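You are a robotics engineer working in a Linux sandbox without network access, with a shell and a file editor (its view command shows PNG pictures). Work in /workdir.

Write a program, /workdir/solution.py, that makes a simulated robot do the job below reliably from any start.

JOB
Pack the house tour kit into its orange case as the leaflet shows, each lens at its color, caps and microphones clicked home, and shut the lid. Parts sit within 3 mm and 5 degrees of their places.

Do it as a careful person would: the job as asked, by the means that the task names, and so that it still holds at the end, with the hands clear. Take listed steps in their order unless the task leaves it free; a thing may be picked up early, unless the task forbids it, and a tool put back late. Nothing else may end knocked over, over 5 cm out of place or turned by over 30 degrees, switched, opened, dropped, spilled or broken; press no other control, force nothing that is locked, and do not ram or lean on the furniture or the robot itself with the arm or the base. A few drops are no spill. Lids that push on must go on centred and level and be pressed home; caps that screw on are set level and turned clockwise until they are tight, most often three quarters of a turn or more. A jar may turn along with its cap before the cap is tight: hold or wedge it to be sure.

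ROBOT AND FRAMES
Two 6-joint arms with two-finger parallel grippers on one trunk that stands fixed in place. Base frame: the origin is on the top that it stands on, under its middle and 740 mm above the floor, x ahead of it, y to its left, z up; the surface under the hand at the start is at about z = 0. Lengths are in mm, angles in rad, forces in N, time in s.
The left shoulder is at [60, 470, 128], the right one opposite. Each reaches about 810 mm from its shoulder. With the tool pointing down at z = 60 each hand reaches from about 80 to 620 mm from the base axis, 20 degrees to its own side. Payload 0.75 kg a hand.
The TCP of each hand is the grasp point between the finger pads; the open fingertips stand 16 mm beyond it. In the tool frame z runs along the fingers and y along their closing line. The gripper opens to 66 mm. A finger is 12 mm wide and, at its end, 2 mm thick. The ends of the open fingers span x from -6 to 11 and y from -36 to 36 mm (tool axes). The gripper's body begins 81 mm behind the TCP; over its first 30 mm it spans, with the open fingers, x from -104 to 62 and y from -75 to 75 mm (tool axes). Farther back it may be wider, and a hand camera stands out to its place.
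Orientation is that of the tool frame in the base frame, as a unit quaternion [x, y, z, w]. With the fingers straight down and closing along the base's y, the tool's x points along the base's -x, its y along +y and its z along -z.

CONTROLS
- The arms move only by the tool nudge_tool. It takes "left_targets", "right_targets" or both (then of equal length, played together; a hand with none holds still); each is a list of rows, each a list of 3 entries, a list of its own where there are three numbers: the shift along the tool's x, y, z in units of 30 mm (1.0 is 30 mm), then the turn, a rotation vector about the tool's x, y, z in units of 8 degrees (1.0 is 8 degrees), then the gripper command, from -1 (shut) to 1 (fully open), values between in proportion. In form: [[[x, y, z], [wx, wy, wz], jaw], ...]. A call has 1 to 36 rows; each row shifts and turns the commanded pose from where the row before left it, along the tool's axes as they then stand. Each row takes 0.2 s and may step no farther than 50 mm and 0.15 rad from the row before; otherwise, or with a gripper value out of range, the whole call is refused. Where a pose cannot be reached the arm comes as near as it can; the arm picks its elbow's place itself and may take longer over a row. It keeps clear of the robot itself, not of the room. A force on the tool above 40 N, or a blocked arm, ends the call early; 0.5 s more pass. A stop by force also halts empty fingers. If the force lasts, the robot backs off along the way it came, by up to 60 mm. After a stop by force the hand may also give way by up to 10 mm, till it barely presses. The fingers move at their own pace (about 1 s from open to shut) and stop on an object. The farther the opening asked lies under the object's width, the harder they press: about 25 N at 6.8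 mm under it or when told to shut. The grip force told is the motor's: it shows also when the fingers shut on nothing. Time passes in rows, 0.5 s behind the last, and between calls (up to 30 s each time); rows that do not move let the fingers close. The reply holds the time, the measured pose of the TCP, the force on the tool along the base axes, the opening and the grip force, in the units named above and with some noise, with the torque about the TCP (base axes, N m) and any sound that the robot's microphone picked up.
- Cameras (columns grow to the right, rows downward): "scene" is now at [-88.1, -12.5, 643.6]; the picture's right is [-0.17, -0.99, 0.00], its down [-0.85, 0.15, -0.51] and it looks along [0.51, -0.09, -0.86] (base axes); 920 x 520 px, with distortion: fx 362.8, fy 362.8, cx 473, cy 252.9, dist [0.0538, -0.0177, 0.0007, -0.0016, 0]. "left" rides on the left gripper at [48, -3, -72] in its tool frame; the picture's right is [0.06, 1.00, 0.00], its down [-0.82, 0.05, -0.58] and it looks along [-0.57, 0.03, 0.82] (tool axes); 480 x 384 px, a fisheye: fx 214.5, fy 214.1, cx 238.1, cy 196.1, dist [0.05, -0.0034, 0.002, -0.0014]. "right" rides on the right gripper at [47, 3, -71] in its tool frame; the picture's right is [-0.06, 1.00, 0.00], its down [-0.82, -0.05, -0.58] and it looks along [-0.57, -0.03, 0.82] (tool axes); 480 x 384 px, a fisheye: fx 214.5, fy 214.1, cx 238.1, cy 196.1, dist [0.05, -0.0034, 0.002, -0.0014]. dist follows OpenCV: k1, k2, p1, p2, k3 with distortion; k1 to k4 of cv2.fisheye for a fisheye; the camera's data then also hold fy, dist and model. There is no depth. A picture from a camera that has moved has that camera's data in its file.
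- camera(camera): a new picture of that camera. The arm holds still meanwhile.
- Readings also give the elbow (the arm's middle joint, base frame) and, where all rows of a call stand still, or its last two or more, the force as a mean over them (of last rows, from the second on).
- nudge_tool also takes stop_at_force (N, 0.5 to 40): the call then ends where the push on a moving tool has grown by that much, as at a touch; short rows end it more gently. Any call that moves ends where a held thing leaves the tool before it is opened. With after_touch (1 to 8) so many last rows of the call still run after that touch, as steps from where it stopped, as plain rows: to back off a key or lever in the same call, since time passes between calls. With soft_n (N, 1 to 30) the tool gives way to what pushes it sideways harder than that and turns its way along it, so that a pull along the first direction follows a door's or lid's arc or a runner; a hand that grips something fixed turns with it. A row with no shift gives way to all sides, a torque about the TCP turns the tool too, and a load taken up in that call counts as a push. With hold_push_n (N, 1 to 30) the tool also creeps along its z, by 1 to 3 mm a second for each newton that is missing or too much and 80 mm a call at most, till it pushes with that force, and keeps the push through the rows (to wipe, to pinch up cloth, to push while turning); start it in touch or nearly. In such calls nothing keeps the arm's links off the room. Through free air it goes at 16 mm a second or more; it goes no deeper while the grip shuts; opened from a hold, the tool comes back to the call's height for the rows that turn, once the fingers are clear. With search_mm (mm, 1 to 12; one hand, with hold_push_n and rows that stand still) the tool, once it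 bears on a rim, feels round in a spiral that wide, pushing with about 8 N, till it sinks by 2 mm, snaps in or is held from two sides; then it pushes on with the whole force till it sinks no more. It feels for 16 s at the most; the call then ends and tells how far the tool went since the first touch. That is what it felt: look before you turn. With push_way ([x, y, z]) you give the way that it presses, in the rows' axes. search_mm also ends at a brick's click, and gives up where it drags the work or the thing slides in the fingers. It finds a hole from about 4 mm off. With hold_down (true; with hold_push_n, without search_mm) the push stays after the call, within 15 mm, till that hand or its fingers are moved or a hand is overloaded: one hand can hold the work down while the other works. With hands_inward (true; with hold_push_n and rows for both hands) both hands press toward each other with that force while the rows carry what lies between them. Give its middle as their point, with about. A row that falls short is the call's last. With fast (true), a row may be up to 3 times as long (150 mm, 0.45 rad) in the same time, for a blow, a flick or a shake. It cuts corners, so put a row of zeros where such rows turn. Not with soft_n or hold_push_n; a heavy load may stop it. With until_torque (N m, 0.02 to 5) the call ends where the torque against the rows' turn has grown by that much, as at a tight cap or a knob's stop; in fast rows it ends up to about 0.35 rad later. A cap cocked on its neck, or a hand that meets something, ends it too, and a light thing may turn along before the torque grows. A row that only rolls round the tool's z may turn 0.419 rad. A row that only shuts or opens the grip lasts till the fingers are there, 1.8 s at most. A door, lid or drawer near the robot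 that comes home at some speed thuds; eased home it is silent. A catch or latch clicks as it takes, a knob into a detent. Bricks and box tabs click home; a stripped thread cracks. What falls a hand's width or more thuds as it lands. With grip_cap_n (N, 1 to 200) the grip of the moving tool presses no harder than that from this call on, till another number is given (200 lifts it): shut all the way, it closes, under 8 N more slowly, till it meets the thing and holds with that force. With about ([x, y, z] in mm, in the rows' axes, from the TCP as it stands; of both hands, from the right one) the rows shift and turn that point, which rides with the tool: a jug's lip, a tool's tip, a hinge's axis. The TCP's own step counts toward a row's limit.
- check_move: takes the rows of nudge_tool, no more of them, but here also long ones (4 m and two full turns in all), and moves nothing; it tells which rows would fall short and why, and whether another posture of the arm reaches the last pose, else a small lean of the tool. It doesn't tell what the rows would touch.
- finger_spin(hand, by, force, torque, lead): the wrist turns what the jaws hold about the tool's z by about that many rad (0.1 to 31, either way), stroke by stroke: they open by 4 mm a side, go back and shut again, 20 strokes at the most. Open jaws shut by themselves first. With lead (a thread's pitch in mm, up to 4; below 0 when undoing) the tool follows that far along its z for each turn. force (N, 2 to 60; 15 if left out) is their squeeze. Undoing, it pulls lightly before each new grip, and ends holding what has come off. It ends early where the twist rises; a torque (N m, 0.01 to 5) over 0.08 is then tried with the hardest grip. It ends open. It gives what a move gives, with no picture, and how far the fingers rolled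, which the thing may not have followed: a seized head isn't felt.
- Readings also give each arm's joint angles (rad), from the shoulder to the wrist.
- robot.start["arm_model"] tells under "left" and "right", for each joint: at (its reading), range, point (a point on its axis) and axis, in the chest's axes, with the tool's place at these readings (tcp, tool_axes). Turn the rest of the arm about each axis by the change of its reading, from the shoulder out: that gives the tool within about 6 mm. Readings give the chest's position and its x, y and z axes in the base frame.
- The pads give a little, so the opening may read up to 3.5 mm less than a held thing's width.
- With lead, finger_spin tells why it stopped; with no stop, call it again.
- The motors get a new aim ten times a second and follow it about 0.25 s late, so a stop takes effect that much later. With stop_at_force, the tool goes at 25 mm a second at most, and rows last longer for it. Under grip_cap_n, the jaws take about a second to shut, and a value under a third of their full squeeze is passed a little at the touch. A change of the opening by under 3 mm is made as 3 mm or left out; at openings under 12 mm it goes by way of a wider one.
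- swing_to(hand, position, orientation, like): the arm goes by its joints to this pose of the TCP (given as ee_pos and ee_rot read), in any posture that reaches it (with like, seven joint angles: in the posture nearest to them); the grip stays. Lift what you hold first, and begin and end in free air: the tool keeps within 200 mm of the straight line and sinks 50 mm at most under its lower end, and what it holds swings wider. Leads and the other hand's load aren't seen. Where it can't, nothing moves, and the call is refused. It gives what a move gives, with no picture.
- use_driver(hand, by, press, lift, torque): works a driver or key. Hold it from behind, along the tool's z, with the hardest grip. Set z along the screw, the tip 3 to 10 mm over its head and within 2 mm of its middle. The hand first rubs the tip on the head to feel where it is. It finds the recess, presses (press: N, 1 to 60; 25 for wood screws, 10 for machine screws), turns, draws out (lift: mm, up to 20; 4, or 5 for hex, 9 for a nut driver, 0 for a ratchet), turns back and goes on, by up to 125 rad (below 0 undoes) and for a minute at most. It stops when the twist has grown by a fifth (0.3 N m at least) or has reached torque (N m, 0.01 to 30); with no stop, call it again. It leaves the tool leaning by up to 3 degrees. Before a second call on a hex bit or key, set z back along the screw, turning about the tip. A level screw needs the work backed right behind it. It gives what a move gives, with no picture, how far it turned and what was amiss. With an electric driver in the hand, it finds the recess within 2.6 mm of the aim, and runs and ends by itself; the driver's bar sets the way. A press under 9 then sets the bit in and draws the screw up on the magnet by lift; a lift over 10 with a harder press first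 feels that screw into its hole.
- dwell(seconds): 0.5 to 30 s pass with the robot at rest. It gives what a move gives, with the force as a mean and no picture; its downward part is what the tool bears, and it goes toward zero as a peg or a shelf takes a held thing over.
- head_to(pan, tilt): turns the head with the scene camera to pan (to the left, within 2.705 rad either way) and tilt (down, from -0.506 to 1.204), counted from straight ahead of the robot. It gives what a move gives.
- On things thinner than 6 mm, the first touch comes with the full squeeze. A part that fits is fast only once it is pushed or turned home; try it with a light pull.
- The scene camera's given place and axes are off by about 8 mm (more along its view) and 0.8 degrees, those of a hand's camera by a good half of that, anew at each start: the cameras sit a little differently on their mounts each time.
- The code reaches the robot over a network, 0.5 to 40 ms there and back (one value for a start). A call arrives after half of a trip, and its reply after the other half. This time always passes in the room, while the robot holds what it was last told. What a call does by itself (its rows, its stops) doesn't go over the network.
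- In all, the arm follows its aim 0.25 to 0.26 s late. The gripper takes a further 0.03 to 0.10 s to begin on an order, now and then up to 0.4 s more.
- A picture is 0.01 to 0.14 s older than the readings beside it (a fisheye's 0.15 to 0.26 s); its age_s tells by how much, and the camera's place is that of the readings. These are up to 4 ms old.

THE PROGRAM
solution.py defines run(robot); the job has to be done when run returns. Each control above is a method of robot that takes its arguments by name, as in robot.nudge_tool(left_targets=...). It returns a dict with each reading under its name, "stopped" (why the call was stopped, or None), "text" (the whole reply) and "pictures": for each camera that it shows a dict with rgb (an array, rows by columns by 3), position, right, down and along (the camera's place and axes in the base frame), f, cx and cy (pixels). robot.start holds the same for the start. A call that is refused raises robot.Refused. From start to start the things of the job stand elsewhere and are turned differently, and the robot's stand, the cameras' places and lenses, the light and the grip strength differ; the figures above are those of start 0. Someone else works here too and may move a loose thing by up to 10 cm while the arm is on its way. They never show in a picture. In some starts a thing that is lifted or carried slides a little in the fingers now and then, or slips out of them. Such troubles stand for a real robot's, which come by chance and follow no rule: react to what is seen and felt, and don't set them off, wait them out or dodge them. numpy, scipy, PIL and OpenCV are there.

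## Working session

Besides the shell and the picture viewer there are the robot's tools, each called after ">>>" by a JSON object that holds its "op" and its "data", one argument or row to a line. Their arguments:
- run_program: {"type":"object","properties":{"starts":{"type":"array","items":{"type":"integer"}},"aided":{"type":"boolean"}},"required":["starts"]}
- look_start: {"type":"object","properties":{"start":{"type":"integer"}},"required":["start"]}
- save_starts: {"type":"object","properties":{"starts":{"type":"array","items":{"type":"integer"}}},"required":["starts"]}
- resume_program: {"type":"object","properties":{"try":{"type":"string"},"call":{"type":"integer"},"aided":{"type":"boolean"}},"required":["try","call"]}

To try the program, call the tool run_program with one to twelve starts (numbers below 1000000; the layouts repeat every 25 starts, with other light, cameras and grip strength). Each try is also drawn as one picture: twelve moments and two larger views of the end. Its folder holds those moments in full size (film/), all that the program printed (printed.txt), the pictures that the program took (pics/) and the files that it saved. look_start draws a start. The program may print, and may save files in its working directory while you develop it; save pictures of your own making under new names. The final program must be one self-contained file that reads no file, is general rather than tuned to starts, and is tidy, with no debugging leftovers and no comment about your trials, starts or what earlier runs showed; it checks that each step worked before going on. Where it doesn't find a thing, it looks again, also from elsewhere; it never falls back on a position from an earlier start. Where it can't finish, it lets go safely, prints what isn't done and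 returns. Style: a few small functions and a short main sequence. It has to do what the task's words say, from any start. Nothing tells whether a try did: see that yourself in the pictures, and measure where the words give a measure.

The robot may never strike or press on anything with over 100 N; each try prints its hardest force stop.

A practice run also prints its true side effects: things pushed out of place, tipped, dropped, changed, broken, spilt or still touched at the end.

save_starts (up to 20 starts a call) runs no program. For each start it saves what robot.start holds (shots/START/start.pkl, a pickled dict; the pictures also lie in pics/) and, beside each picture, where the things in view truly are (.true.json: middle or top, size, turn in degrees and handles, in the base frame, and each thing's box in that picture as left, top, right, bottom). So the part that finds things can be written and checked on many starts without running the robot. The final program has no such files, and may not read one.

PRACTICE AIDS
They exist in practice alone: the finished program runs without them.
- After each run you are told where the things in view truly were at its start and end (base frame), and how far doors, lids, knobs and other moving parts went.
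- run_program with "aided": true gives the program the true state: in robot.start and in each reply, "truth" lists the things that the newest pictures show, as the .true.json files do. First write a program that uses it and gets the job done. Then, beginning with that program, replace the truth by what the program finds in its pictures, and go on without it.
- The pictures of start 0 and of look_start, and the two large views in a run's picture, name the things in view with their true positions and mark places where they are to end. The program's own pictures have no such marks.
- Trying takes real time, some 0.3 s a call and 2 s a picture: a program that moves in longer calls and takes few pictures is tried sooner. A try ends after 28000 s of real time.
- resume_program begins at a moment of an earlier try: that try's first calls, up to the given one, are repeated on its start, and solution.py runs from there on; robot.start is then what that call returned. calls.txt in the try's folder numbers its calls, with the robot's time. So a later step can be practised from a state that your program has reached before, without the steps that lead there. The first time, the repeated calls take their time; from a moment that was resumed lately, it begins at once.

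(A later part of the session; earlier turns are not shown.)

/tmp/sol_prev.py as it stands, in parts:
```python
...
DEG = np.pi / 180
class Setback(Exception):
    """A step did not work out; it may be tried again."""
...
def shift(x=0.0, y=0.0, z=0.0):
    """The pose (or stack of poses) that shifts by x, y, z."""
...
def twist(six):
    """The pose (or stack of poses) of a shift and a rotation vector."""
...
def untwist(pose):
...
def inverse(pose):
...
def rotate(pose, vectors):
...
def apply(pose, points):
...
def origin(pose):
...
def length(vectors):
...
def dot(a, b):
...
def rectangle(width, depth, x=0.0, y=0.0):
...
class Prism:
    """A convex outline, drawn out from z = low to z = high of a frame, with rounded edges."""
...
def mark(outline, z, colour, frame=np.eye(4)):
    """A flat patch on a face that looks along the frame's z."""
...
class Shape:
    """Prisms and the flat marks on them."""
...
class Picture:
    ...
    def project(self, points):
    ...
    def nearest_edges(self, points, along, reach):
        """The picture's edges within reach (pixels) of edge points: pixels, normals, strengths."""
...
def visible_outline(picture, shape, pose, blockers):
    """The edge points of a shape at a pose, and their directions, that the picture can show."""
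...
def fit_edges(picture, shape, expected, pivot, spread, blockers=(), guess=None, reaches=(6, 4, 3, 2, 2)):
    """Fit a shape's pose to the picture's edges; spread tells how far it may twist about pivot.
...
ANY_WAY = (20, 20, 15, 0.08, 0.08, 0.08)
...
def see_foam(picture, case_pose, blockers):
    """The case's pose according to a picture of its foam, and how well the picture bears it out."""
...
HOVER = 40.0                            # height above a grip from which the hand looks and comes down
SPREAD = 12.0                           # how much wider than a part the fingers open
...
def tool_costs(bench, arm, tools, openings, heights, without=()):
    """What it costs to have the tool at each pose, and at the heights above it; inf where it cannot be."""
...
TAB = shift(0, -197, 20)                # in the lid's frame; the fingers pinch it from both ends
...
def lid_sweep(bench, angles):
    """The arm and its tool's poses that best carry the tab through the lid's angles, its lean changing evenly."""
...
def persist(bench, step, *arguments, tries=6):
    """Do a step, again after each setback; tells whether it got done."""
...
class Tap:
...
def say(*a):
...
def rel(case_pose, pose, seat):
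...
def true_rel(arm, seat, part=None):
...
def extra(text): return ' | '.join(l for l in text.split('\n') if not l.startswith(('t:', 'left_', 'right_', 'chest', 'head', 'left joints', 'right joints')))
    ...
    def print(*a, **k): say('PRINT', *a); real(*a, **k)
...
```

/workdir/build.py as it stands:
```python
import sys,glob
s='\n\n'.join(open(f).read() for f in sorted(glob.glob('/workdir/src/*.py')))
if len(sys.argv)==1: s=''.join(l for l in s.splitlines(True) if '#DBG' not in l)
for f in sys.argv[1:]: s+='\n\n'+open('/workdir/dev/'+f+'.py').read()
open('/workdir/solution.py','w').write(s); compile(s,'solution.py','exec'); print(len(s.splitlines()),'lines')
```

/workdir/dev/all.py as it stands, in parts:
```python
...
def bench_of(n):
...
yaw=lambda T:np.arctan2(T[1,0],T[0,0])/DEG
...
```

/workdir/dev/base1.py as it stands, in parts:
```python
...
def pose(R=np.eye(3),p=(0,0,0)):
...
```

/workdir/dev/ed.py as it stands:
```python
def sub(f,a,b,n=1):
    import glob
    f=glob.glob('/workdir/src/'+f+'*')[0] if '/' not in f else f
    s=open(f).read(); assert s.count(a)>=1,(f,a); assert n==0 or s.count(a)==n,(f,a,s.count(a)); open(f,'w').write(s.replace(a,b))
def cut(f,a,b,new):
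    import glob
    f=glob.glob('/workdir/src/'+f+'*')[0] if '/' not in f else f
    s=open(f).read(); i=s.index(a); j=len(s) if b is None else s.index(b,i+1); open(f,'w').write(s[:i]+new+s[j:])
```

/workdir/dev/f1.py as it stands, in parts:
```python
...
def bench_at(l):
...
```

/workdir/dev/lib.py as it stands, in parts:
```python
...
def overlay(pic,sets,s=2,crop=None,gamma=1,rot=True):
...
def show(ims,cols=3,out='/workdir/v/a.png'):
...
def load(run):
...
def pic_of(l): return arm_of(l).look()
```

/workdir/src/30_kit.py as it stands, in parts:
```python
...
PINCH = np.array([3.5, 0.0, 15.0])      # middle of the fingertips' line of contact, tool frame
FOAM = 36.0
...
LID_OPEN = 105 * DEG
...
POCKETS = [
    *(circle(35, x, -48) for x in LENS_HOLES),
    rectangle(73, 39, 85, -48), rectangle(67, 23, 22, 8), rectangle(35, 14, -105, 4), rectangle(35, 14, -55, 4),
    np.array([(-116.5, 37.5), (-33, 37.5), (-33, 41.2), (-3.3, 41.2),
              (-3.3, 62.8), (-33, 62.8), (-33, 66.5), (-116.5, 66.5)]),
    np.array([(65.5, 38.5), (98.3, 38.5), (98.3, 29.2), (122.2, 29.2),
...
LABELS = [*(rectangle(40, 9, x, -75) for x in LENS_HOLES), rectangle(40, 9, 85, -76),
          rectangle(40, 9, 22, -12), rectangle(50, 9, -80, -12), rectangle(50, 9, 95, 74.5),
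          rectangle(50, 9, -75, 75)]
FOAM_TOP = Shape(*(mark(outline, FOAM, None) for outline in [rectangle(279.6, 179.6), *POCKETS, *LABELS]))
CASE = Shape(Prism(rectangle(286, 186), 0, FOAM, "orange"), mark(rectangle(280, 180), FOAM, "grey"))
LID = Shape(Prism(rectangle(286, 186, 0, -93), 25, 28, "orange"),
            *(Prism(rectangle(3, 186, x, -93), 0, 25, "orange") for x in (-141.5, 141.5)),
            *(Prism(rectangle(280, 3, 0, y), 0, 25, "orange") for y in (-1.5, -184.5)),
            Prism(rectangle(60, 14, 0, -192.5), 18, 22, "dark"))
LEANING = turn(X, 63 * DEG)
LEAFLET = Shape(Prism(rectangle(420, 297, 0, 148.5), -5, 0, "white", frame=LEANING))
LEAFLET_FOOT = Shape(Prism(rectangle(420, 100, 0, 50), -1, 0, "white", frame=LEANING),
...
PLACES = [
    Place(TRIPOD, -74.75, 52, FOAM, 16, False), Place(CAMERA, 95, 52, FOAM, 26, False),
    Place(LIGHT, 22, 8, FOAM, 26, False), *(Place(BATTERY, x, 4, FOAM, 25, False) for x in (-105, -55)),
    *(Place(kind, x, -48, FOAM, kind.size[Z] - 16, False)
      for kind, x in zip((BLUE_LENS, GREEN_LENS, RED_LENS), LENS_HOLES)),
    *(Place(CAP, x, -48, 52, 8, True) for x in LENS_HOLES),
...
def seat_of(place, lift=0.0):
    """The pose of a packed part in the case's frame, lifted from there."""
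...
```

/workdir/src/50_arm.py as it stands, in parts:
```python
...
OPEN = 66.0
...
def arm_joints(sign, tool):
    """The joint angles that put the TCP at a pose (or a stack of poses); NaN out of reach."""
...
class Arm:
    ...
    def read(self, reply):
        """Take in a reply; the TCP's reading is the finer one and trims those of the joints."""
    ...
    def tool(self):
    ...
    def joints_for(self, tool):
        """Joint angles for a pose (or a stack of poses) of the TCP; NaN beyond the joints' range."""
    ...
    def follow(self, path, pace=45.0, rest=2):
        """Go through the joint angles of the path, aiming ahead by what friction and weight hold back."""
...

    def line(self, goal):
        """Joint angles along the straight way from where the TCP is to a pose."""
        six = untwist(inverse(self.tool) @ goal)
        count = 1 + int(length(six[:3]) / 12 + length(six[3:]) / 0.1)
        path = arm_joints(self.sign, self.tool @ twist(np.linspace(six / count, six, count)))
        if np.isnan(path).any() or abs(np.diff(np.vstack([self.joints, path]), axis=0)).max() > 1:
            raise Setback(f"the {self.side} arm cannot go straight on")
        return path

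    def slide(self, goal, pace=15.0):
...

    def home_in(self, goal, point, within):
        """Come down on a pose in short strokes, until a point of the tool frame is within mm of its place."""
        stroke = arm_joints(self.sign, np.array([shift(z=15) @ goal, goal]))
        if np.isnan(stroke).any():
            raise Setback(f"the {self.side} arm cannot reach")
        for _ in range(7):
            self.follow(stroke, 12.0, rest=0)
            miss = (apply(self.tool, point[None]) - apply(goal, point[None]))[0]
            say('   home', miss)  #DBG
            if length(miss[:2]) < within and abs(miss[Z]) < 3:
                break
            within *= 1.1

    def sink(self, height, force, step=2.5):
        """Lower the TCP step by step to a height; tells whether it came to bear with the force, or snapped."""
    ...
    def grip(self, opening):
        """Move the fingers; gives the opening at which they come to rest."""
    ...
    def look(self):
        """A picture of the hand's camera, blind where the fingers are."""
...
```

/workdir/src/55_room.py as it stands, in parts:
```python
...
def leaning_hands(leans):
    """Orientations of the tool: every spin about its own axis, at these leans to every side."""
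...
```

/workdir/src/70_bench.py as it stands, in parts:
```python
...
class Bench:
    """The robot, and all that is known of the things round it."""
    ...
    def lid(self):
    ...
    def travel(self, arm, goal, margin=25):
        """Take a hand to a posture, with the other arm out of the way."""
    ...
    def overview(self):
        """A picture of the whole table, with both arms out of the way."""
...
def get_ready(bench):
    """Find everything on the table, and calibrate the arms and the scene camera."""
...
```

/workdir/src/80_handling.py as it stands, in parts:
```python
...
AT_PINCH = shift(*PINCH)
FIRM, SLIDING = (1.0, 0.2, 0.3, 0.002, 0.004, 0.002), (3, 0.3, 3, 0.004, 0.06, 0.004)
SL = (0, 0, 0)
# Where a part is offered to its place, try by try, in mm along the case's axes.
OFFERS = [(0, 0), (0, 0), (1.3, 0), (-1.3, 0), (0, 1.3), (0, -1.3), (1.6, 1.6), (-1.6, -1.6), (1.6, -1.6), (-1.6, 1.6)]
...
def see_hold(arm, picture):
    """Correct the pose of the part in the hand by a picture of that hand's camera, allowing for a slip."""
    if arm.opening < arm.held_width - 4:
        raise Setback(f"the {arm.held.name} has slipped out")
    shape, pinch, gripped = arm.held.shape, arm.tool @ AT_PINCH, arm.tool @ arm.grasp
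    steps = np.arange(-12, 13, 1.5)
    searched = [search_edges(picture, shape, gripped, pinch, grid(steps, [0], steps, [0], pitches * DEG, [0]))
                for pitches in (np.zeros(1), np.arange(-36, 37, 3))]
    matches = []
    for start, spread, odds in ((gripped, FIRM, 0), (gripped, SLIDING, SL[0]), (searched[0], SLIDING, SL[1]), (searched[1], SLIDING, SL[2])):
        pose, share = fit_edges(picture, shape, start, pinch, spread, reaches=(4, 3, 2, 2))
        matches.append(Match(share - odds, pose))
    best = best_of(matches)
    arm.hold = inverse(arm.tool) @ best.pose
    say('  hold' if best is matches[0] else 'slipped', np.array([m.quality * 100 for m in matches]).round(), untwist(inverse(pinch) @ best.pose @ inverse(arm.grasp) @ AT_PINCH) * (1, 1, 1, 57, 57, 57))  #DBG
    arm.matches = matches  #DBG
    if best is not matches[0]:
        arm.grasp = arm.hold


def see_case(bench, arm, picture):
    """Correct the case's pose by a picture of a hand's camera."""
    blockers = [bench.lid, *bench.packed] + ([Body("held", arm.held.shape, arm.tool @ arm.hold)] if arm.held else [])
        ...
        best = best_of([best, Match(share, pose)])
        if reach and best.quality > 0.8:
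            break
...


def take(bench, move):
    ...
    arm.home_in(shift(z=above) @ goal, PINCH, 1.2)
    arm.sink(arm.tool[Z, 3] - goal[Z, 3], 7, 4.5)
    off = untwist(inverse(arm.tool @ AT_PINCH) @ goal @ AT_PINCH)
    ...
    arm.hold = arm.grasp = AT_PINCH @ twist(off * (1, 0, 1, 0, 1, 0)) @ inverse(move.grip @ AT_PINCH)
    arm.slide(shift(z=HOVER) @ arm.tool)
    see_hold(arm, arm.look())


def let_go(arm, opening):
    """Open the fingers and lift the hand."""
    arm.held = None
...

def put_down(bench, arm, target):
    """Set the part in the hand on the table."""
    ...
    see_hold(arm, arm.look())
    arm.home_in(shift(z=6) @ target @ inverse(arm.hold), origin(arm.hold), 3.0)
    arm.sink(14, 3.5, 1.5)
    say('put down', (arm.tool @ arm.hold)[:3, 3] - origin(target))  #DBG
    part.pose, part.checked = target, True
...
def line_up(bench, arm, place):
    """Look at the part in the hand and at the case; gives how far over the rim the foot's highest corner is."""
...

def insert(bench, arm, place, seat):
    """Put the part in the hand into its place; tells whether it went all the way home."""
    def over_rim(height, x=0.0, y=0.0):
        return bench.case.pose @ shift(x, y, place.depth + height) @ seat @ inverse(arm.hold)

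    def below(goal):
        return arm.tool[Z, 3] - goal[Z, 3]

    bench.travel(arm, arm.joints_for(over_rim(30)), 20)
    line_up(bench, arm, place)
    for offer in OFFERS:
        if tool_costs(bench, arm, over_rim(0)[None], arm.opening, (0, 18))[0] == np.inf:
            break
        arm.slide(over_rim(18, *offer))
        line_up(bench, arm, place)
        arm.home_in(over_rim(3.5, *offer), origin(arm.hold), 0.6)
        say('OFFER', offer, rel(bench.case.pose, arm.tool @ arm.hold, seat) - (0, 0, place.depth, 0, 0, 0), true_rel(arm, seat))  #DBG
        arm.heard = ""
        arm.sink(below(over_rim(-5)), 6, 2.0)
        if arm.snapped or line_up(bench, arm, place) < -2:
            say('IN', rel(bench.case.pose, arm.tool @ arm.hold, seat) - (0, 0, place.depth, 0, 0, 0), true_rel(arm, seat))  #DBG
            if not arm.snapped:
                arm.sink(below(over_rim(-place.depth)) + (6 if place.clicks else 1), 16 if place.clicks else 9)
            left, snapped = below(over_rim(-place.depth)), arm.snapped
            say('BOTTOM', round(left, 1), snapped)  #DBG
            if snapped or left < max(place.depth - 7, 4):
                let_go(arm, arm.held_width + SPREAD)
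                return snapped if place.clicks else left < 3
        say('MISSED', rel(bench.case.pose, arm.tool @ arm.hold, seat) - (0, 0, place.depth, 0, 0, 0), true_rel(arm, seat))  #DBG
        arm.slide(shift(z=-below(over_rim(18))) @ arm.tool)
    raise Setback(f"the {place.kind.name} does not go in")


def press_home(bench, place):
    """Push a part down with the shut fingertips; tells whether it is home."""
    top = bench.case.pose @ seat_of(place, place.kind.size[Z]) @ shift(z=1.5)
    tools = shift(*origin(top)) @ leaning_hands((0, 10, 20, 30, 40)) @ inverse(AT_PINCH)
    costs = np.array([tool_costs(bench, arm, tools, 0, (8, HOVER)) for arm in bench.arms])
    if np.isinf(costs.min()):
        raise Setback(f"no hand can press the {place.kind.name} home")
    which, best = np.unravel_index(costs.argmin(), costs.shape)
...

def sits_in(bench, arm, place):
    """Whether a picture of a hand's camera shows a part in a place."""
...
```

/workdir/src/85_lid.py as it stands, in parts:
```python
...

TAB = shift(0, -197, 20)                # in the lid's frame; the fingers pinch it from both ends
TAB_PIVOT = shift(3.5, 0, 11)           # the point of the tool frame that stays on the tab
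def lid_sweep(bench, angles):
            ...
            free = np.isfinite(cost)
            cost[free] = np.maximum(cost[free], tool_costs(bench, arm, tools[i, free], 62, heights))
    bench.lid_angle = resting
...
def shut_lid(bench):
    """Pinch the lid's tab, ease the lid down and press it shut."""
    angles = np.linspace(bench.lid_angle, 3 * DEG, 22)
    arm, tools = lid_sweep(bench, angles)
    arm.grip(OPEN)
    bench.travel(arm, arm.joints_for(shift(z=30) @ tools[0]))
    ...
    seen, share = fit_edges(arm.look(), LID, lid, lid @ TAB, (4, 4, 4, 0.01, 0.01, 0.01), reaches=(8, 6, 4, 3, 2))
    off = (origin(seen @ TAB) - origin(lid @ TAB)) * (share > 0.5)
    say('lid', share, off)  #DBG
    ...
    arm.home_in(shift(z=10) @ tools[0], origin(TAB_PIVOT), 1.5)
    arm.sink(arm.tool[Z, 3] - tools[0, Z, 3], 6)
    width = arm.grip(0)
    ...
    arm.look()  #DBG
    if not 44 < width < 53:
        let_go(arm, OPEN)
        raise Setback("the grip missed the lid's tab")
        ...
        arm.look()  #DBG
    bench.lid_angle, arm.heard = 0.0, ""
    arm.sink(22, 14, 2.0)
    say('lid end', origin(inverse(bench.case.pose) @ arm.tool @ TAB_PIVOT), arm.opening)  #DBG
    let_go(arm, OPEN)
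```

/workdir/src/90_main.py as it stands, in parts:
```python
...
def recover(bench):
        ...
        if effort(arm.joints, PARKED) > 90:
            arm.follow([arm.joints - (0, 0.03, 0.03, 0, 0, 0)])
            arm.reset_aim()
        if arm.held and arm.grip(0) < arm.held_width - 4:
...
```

View /workdir/v/a.png

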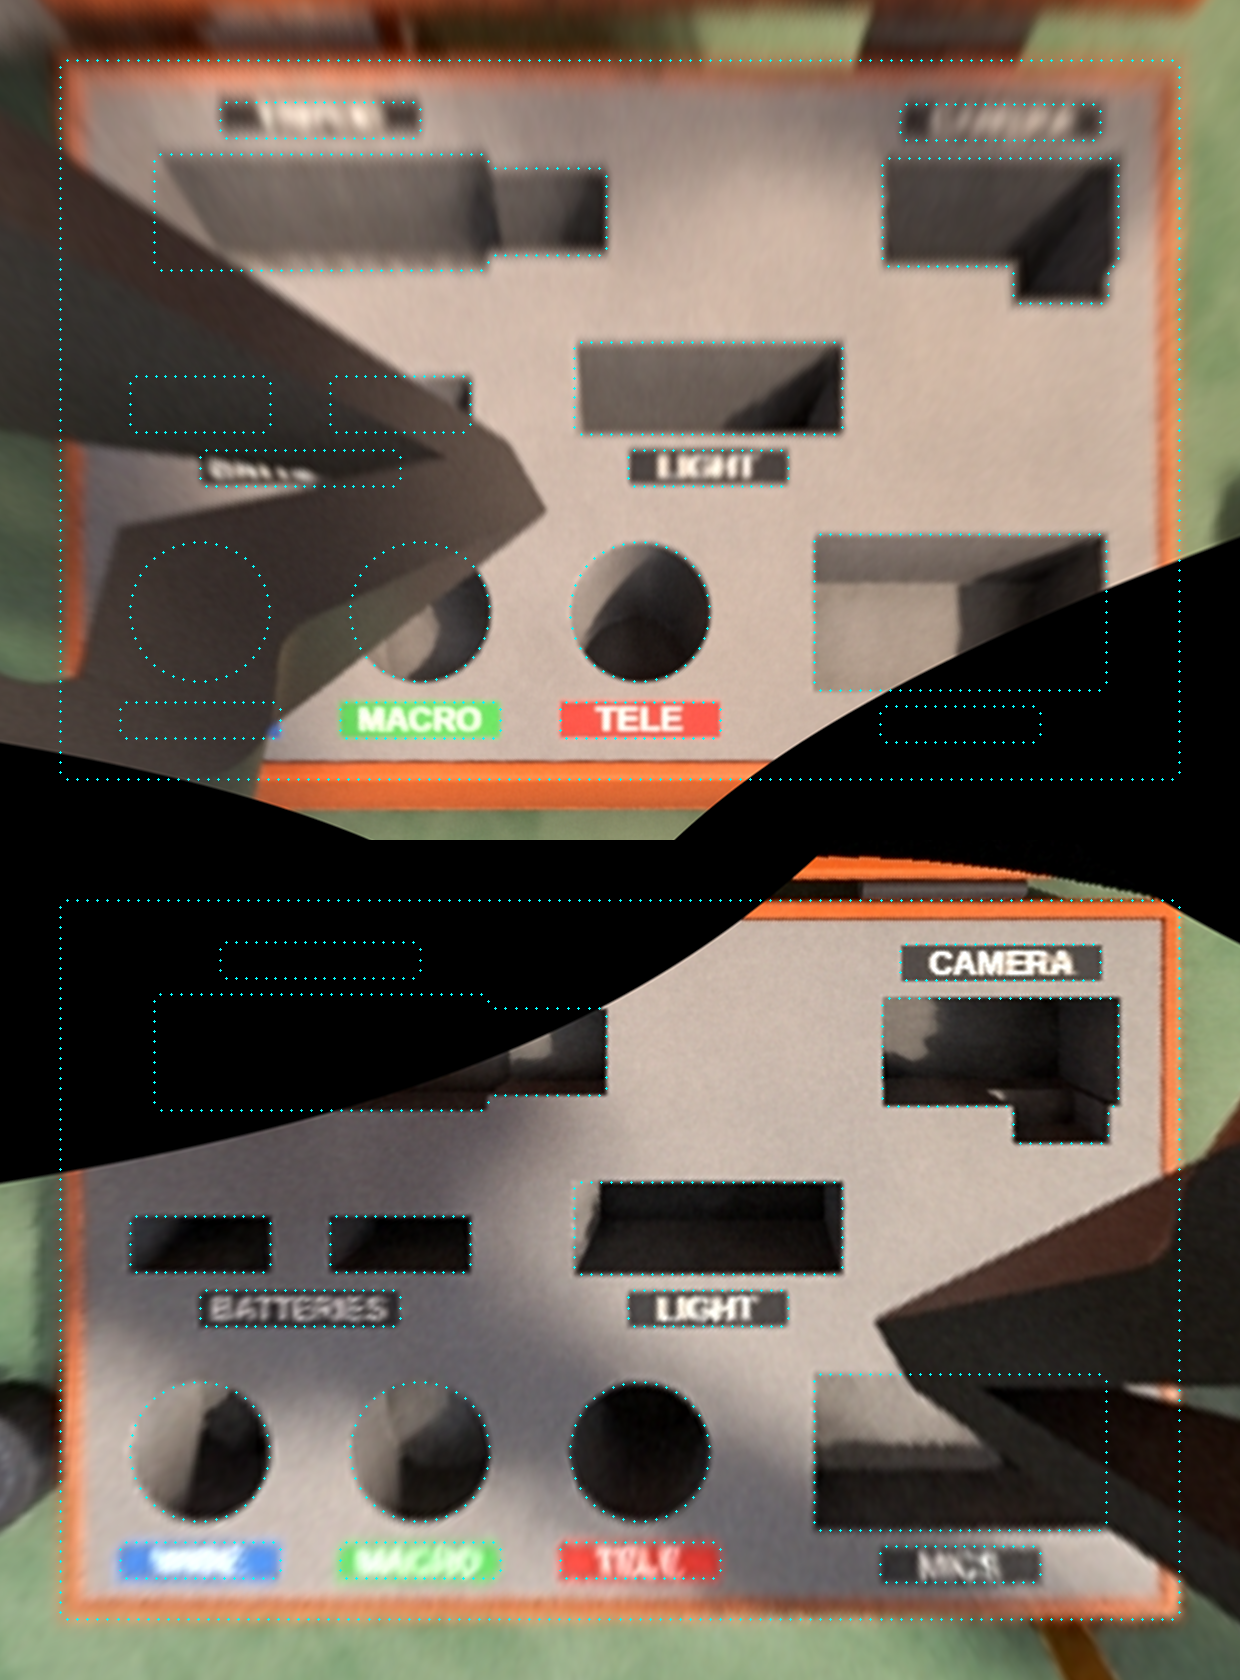

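```bash
cd /workdir
cat > /tmp/e.py <<'E'
exec(open('/workdir/dev/ed.py').read())
cut('30','FOAM_TOP = ','LEANING = ','''FOAM_TOP = Shape(*(mark(outline, FOAM, None) for outline in
                   [rectangle(279.6, 179.6), rectangle(271.4, 171.4), *POCKETS, *LABELS]))
CASE = Shape(Prism(rectangle(280, 180), 0, FOAM, "orange"), mark(rectangle(272, 172), FOAM, "grey"))
LID = Shape(Prism(rectangle(280, 180, 0, -93), 24, 28, "orange"),
            *(Prism(rectangle(4, 180, x, -93), 0, 24, "orange") for x in (-138, 138)),
            *(Prism(rectangle(272, 4, 0, y), 0, 24, "orange") for y in (-5, -181)),
            Prism(rectangle(60, 16, 0, -191), 18, 22, "dark"))
''')
E
python3 /tmp/e.py; cat > dev/c4.py <<'E'
exec(open('/workdir/dev/f1.py').read().split("if __name__")[0])
INNER=Shape(mark(rectangle(271.4,171.4),FOAM,None)); OUTER=Shape(mark(rectangle(279.6,179.6),FOAM,None)); REST=Shape(*FOAM_TOP.prisms[2:]); ims=[]
for run in ('019_start7','019_start18'):
  A=load(run); res=[[],[]]
  for l in A:
    if l['kind']=='pic' and l['tag']=='calibrate':
        b=bench_at(l); p=pic_of(l); pose,sh=see_foam(p,b.case.pose,[b.lid]); pose,sh=fit_edges(p,REST,pose,pose,ANY_WAY,[b.lid],reaches=(2,2))
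        for S,r in zip((INNER,OUTER),res):
            P,D=visible_outline(p,S,pose,[b.lid]); f,n,st=p.nearest_edges(P,D,2); loc=apply(inverse(pose),P); o=np.where(abs(loc[:,:1])>135,(1,0,0),(0,1,0))*np.sign(loc); g=dot(p.project(P+rotate(pose,o))-p.project(P),n); m=(st>5)&(abs(g)>1)
            if m.sum()>20: r.append(np.median((dot(f-p.project(P),n)/g)[m]))
  print(np.array(res[0]),np.array(res[1]))
  S=[l for l in A if l['kind']=='pic' and l['tag']=='shut_lid']; C=[l for l in A if l['kind']=='pic' and l['tag']=='calibrate']
  for l in (S[0],S[-1],C[2] if '18' in run else C[8]):
    b=bench_at(l); p=pic_of(l)
    if l['tag']=='calibrate': b.case.pose=see_foam(p,b.case.pose,[b.lid])[0]; pose=b.lid.pose
    else: pose,sh=fit_edges(p,LID,b.lid.pose,b.lid.pose@TAB,(4,4,4,.01,.01,.01),reaches=(8,6,4,3,2)); print(sh,origin(inverse(b.lid.pose@TAB)@pose@TAB))
    ims.append(overlay(p,[visible_outline(p,LID,pose,[])[0]],s=1.5,gamma=.8)[:,40:680])
show(ims,3)
E
python3 dev/c4.py;  OMP_NUM_THREADS=1 python3 dev/c1.py 019_start18 019_start7
```

```text
[-0.56 -0.89 -0.75 -1.02 -1.12 -1.11 -0.5   0.07 -0.91] [ 0.54  0.06  0.46  0.22 -0.04 -0.07 -0.85 -0.1   0.01]
0.4817880794701985 [-0.66 -0.89 -0.2 ]
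0.6260504201673854 [ 0.34 -0.76  1.35]
[-0.88 -0.85 -0.57 -0.31 -0.69 -0.61 -0.72] [0.22 0.23 0.14 0.03 0.19 0.2 ]
0.5499254843519392 [ 1.44 -0.52 -0.86]
0.7786259541980532 [ 0.93 -0.22 -0.95]
72 [0.01 0.01 0.01 0.07] [0.3  0.52 0.57 0.59 0.6  0.61 0.65 0.66 0.67 0.67 0.68 0.69 0.7  0.7  0.71 0.71 0.72 0.73 0.73 0.73 0.74 0.74 0.74 0.74 0.74 0.75 0.75 0.76 0.76 0.77 0.77 0.77 0.77 0.78 0.78 0.78 0.79 0.79 0.79
 0.8  0.8  0.8  0.8  0.8  0.81 0.81 0.81 0.81 0.83 0.83 0.83 0.83 0.84 0.84 0.84 0.85 0.85 0.85 0.85 0.85 0.85 0.86 0.86 0.86 0.87 0.87 0.87 0.88 0.9  0.92 0.93 0.95]
[(391, np.float64(0.8), array([0.2, 0.4, 0.2, 0.8])), (406, np.float64(0.83), array([0.1, 0.1, 0.1, 1.1])), (900, np.float64(0.52), array([0.1, 0.2, 0.2, 1.5])), (1027, np.float64(0.3), array([  2.5,   2.5,   2.6, 147. ])), (1168, np.float64(0.57), array([0.1, 0.1, 0.1, 0.8]))]
```

View /workdir/v/a.png

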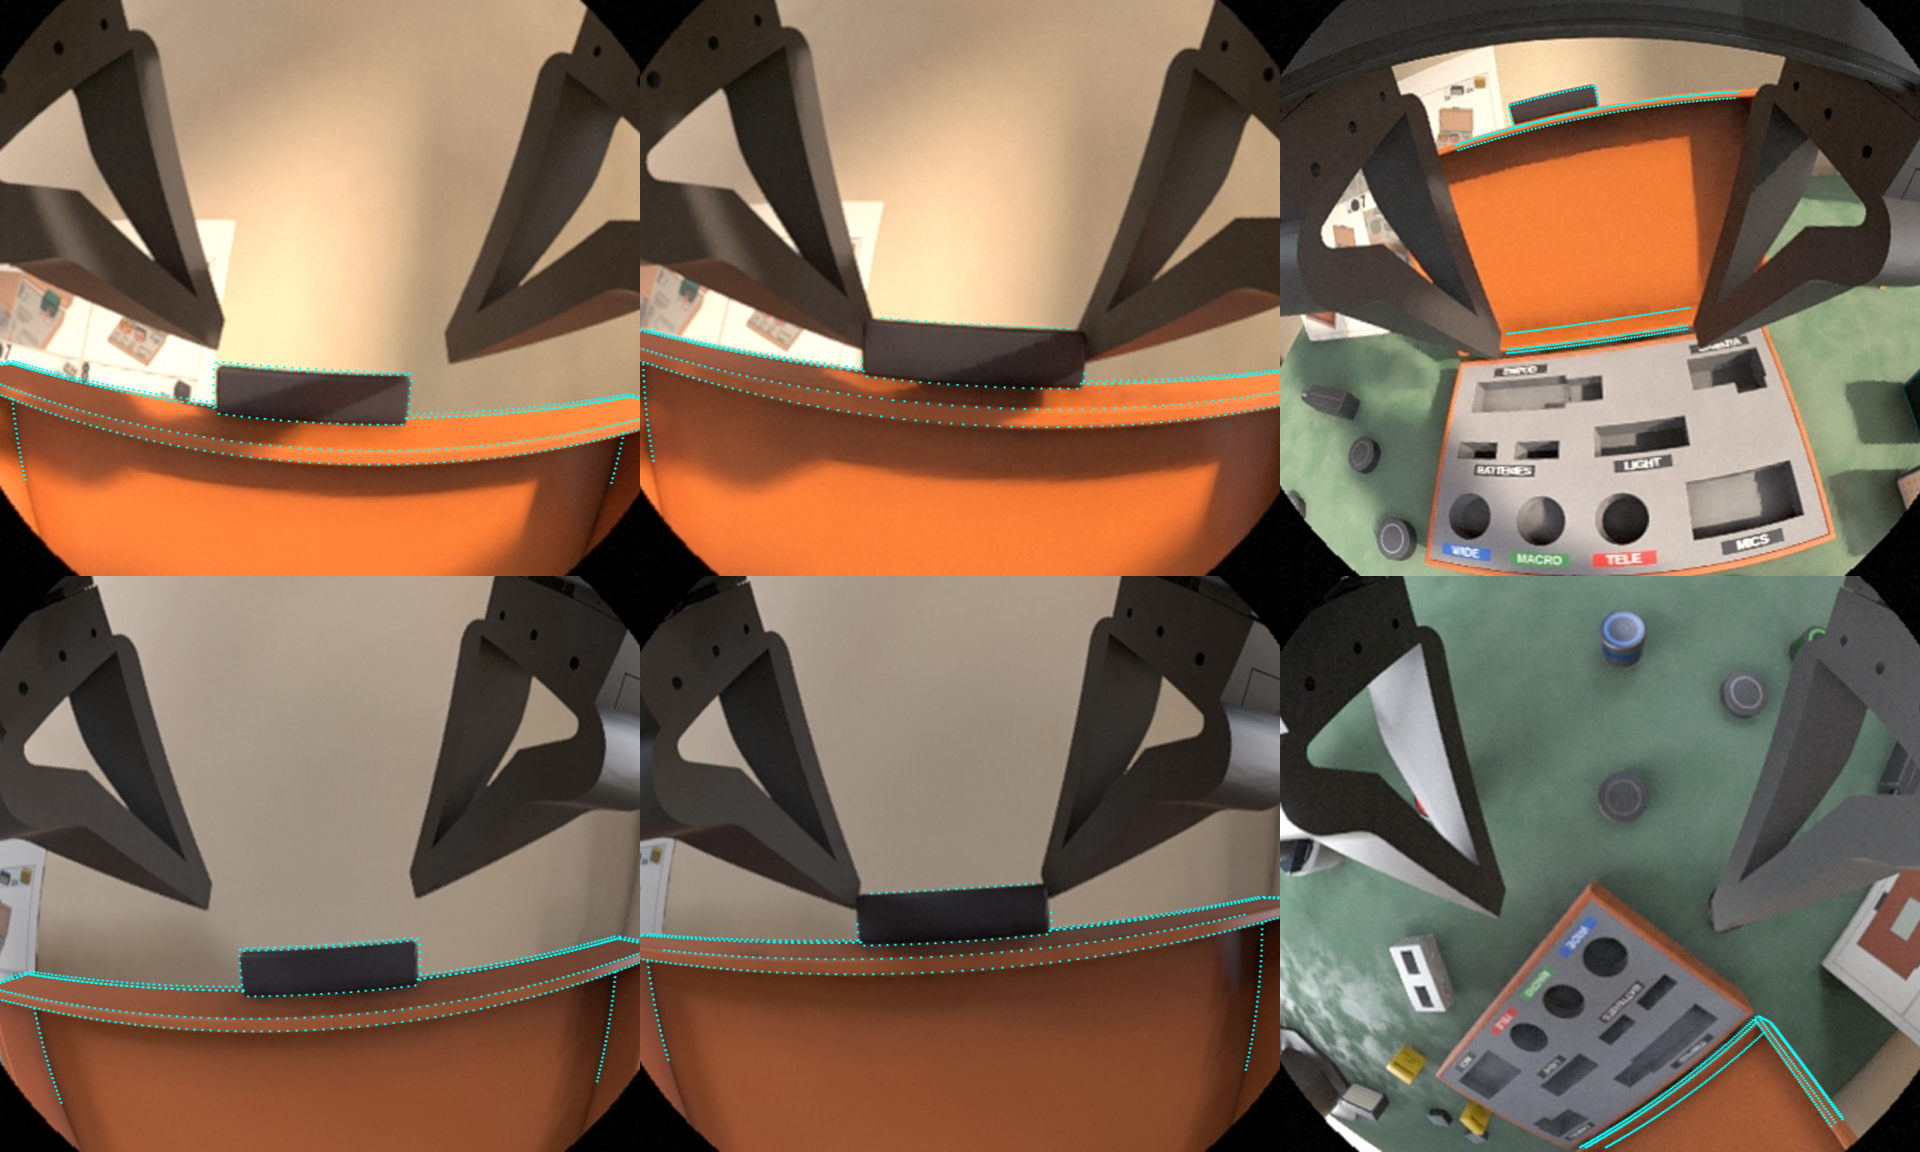

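```bash
cd /workdir; cat > /tmp/e.py <<'E'
exec(open('/workdir/dev/ed.py').read())
sub('30','[rectangle(279.6, 179.6), rectangle(271.4, 171.4), *POCKETS','[rectangle(280, 180), rectangle(270, 170), *POCKETS')
sub('30','rectangle(60, 16, 0, -191)','rectangle(60, 17, 0, -191.5)')
sub('80','if reach and best.quality > 0.8:','if reach and best.quality > 0.65:')
sub('80','SL[0])','0.15)'); sub('80','SL[1])','0.13)'); sub('80','SL[2])','0.22)'); sub('80','SL = (0, 0, 0)\n','')
sub('80','    arm.matches = matches  #DBG\n','')
cut('50','    def line(','    def home_in','''    def slide(self, goal):
        """Take the TCP straight to a pose near by."""
        six = untwist(inverse(self.tool) @ goal)
        count = 1 + int(length(six[:3]) / 20 + length(six[3:]) / 0.1)
        path = arm_joints(self.sign, self.tool @ twist(np.linspace(six / count, six, count)))
        if np.isnan(path).any() or abs(np.diff(np.vstack([self.joints, path]), axis=0)).max() > 1:
            raise Setback(f"the {self.side} arm cannot go straight on")
        self.follow(path, 20.0, rest=1)

    def rise(self, height):
        """Lift the hand straight up; where it cannot reach, the shoulder does the rest."""
        count, path = 1 + int(height / 15), [self.joints]
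        for joints in self.joints_for(shift(z=np.linspace(height / count, height, count)) @ self.tool):
            reached = abs(joints - path[-1]).max() < 0.5
            path.append(joints if reached else path[-1] - (0, height / count / 500, 0, 0, 0, 0))
        self.follow(path[1:], 20.0, rest=1)

''')
sub('80','arm.sink(arm.tool[Z, 3] - goal[Z, 3], 7, 4.5)','arm.sink(goal[Z, 3], 7, 4.5)')
sub('80','''    arm.slide(shift(z=HOVER) @ arm.tool)
    see_hold''','''    arm.rise(HOVER)
    see_hold''')
cut('80','def let_go','def put_down','''def let_go(arm, opening, height=HOVER):
    """Open the fingers and lift the hand."""
    arm.held = None
    arm.grip(opening)
    arm.rise(height)


''')
sub('80','''    arm.home_in(shift(z=6) @ target @ inverse(arm.hold), origin(arm.hold), 3.0)
    arm.sink(14, 3.5, 1.5)
''','''    goal = target @ inverse(arm.hold)
    arm.home_in(shift(z=6) @ goal, origin(arm.hold), 3.0)
    arm.sink(goal[Z, 3] - 8, 4, 2.0)
''')
cut('80','def insert','def sits_in','''def insert(bench, arm, place, seat):
    """Put the part in the hand into its place; tells whether it went all the way home."""
    def over_rim(height, x=0.0, y=0.0):
        return bench.case.pose @ shift(x, y, place.depth + height) @ seat @ inverse(arm.hold)

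    bench.travel(arm, arm.joints_for(over_rim(30)), 20)
    line_up(bench, arm, place)
    for offer in OFFERS:
        if tool_costs(bench, arm, over_rim(0)[None], arm.opening, (0, 18))[0] == np.inf:
            break
        arm.slide(over_rim(16, *offer))
        line_up(bench, arm, place)
        arm.home_in(over_rim(4, *offer), origin(arm.hold), 0.5)
        say('OFFER', offer, rel(bench.case.pose, arm.tool @ arm.hold, seat) - (0, 0, place.depth, 0, 0, 0), true_rel(arm, seat))  #DBG
        arm.sink(over_rim(-7)[Z, 3], 6)
        if arm.snapped or line_up(bench, arm, place) < -2.5:
            say('IN', rel(bench.case.pose, arm.tool @ arm.hold, seat) - (0, 0, place.depth, 0, 0, 0), true_rel(arm, seat))  #DBG
            bottom = over_rim(-place.depth)[Z, 3]
            if not arm.snapped:
                arm.sink(*((bottom - 8, 18) if place.clicks else (bottom, 9)), 3.5)
            left, snapped = arm.tool[Z, 3] - bottom, arm.snapped
            say('BOTTOM', round(left, 1), snapped, true_rel(arm, seat))  #DBG
            if snapped or left < max(place.depth - 7, 4):
                let_go(arm, arm.held_width + SPREAD)
                return snapped if place.clicks else left < 3
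        say('MISSED', rel(bench.case.pose, arm.tool @ arm.hold, seat) - (0, 0, place.depth, 0, 0, 0), true_rel(arm, seat))  #DBG
        arm.rise(over_rim(16)[Z, 3] - arm.tool[Z, 3])
    raise Setback(f"the {place.kind.name} does not go in")


def press_home(bench, place):
    """Push a part down with the shut fingertips; tells whether it is home."""
    top = bench.case.pose @ seat_of(place, place.kind.size[Z]) @ shift(z=1.5)
    tools = shift(*origin(top)) @ leaning_hands((0, 10, 20, 30, 40)) @ inverse(AT_PINCH)
    costs = np.array([tool_costs(bench, arm, tools, 0, (8, HOVER)) for arm in bench.arms])
    if np.isinf(costs.min()):
        raise Setback(f"no hand can press the {place.kind.name} home")
    which, best = np.unravel_index(costs.argmin(), costs.shape)
    arm, goal = bench.arms[which], inverse(bench.case.pose) @ tools[best]
    bench.travel(arm, arm.joints_for(shift(z=HOVER) @ bench.case.pose @ goal), 20)
    see_case(bench, arm, arm.look())
    arm.grip(0)
    goal = bench.case.pose @ goal
    arm.home_in(shift(z=place.depth) @ goal, PINCH, 1.2)
    arm.sink(goal[Z, 3] - 10, 30 if place.clicks else 8, 3.5)
    left, snapped = arm.tool[Z, 3] - goal[Z, 3], arm.snapped
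    say('PRESSED', round(left, 1), snapped)  #DBG
    arm.rise(HOVER)
    return snapped or left < 2.5


''')
sub('90','''            arm.follow([arm.joints - (0, 0.03, 0.03, 0, 0, 0)])
''','''            arm.rise(30)
''')
sub('85','TAB = shift(0, -197, 20)','TAB = shift(0, -194, 20)')
sub('85','tools[i, free], 62, heights','tools[i, free], OPEN, heights')
sub('85','arm.sink(arm.tool[Z, 3] - tools[0, Z, 3], 6)','arm.sink(tools[0, Z, 3], 6, 4.0)')
sub('85','44 < width < 53','55 < width < 62')
sub('85','let_go(arm, OPEN)','let_go(arm, OPEN, 30)',2)
sub('85','''    bench.lid_angle, arm.heard = 0.0, ""
    arm.sink(22, 14, 2.0)
''','''    bench.lid_angle = 0.0
    arm.sink(tools[-1, Z, 3] - 22, 14)
''')
sub('85','(share > 0.5)','(share > 0.35)')
E
python3 /tmp/e.py; cat dev/plantest.py; OMP_NUM_THREADS=1 python3 - <<'E'
exec(open('/workdir/dev/all.py').read()); VERBOSE=1
for n in range(25):
    b=bench_of(n); b.loose=[]; b.filled=list(PLACES); print(n,origin(b.case.pose)[:2],round(yaw(b.case.pose)),end=' ')
    try: lid_sweep(b,np.linspace(LID_OPEN,3*DEG,22))
    except Setback as e: print(e)
E
```

```text
exec(open('/workdir/dev/all.py').read())
for n in map(int,sys.argv[1:]) if sys.argv[1:] else range(25):
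    b=bench_of(n); out=''; t0=time.time()
    for pl in PLACES:
        ps=[p for p in b.loose if p.kind is pl.kind]
        if ps:
            p=ps[0]; out+=' '+p.name[:3]+':'
            try:
                for k in range(5):
                    m=next_move(b,p,pl); end=b.case.pose@m.target if m.packs else m.target; a=m.arm
                    out+=f'{a.side[0].upper()}{lean_of(p.pose@m.grip)/DEG:.0f}>{lean_of(end@m.grip)/DEG:.0f}'
                    a.opening=m.width+12
                    for T,held in ((shift(z=HOVER)@p.pose@m.grip,None),(shift(z=HOVER if not m.packs else pl.depth+30)@end@m.grip,p)):
                        a.held=held; a.hold=inverse(m.grip); o=b.arms[a is b.arms[0]]; o.readings=PARKED.copy(); g=a.joints_for(T)
                        try: find_way(a,g,b.obstacles(a,[held]),20)
                        except Setback: out+='(NOWAY)'
                        a.readings=g
                    a.held=None; p.pose=end
                    if m.packs: break
            except Setback as e: out+='FAIL'
            b.loose.remove(p)
        b.filled.append(pl)
    try:
        a,T=lid_sweep(b,np.linspace(LID_OPEN,3*DEG,22)); out+=f' lid:{a.side[0]}{lean_of(T[0])/DEG:.0f}>{lean_of(T[-1])/DEG:.0f} dq{abs(np.diff(a.joints_for(T),axis=0)).max():.2f}'
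    except Setback: out+=' lid:FAIL'
    print(n,out,round(time.time()-t0),flush=True)
0 [257. -64.] -89 [0] sweep 1 8.42 15.0 -7.5
1 [339. -28.] -88 [0] sweep 1 7.87 45.0 15.0
2 [284.  29.] -111 [0] sweep 0 7.83 37.5 0.0
3 [393.  11.] -10 [0] sweep 1 10.1 67.5 75.0
4 [206.  29.] -80 no hand can swing the lid
5 [351.   3.] -159 [0] sweep 0 7.89 52.5 30.0
6 [320.  40.] -90 [0] sweep 0 7.37 37.5 0.0
7 [345.  24.] -89 [0] sweep 0 7.82 45.0 15.0
8 [336. -91.] -98 [0] sweep 1 6.17 22.5 0.0
9 [306. -45.] -83 [0] sweep 1 7.26 30.0 0.0
10 [341. -35.] -79 [0] sweep 1 7.54 45.0 15.0
11 [352.  58.] -93 [0] sweep 0 6.98 37.5 15.0
12 [288. -49.] -89 [0] sweep 1 7.7 30.0 0.0
13 [245. -51.] -92 [0] sweep 1 24.18 15.0 -15.0
14 [324. -15.] -99 [0] sweep 1 8.18 45.0 0.0
15 [360.   3.] -87 [0] sweep 0 9.06 52.5 15.0
16 [ 305. -116.] -68 [0] sweep 1 6.07 22.5 0.0
17 [346. -48.] -80 [0] sweep 1 7.13 37.5 7.5
18 [351. -35.] -95 [0] sweep 1 7.69 45.0 15.0
19 [227.  94.] -4 [0] sweep 0 4.47 -45.0 15.0
20 [329.  35.] -92 [0] sweep 0 7.38 37.5 0.0
21 [243.  -3.] -78 no hand can swing the lid
22 [235. -56.] 10 [0] sweep 1 5.94 22.5 45.0
23 [336. -19.] -96 [0] sweep 1 7.92 45.0 7.5
24 [306.  -9.] -6 [0] sweep 1 6.72 45.0 37.5
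```

```bash
cd /workdir; cat > /tmp/e.py <<'E'
exec(open('/workdir/dev/ed.py').read())
sub('85','''    if np.isinf(costs.min()):
        raise Setback("no hand can swing the lid")
''','''    if np.isinf(costs.min()):
        return None
''')
sub('85','''    angles = np.linspace(bench.lid_angle, 3 * DEG, 22)
    arm, tools = lid_sweep(bench, angles)
''','''    for lowest in (3, 10, 17, 25, 35, 50, 70):
        angles = np.linspace(bench.lid_angle, lowest * DEG, 22)
        if sweep := lid_sweep(bench, angles):
            break
    else:
        raise Setback("no hand can swing the lid")
    arm, tools = sweep
    say('lowest', lowest)  #DBG
''')
sub('85','''    arm.sink(tools[-1, Z, 3] - 22, 14)
''','''    if lowest == 3:
        arm.sink(tools[-1, Z, 3] - 22, 14)
    arm.look()  #DBG
''')
E
python3 /tmp/e.py; OMP_NUM_THREADS=1 python3 - <<'E'
exec(open('/workdir/dev/all.py').read()); VERBOSE=1
for n in (4,13,21):
    b=bench_of(n); b.loose=[]; b.filled=list(PLACES)
    for lo in (3,10,17,25,35,50):
        print(n,lo,end=' '); lid_sweep(b,np.linspace(LID_OPEN,lo*DEG,22)) or print()
E
cat > dev/x6.py <<'E'
def _run(robot):
    bench = Bench(robot); get_ready(bench); persist(bench, shut_lid, tries=2); say(extra(bench.arms[0].heard[-300:]))
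    bench.arms[0].look(); bench.arms[1].look(); bench.overview()
E
python3 build.py hooks x6
```

```text
4 3 
4 10 
4 17 [0] sweep 0 8.76 7.5 -22.5
4 25 [0] sweep 0 6.86 7.5 -15.0
4 35 [0] sweep 0 5.91 7.5 -15.0
4 50 [0] sweep 0 4.57 7.5 -22.5
13 3 [0] sweep 1 24.18 15.0 -15.0
13 10 [0] sweep 1 7.51 15.0 -7.5
13 17 [0] sweep 1 6.87 15.0 -7.5
13 25 [0] sweep 1 6.17 15.0 -15.0
13 35 [0] sweep 1 5.19 15.0 -15.0
13 50 [0] sweep 1 4.03 15.0 -7.5
21 3 
21 10 [0] sweep 0 9.29 30.0 -15.0
21 17 [0] sweep 0 7.89 30.0 -15.0
21 25 [0] sweep 0 7.11 30.0 -15.0
21 35 [0] sweep 0 6.21 30.0 -15.0
21 50 [0] sweep 0 5.19 30.0 -7.5
1814 lines
```

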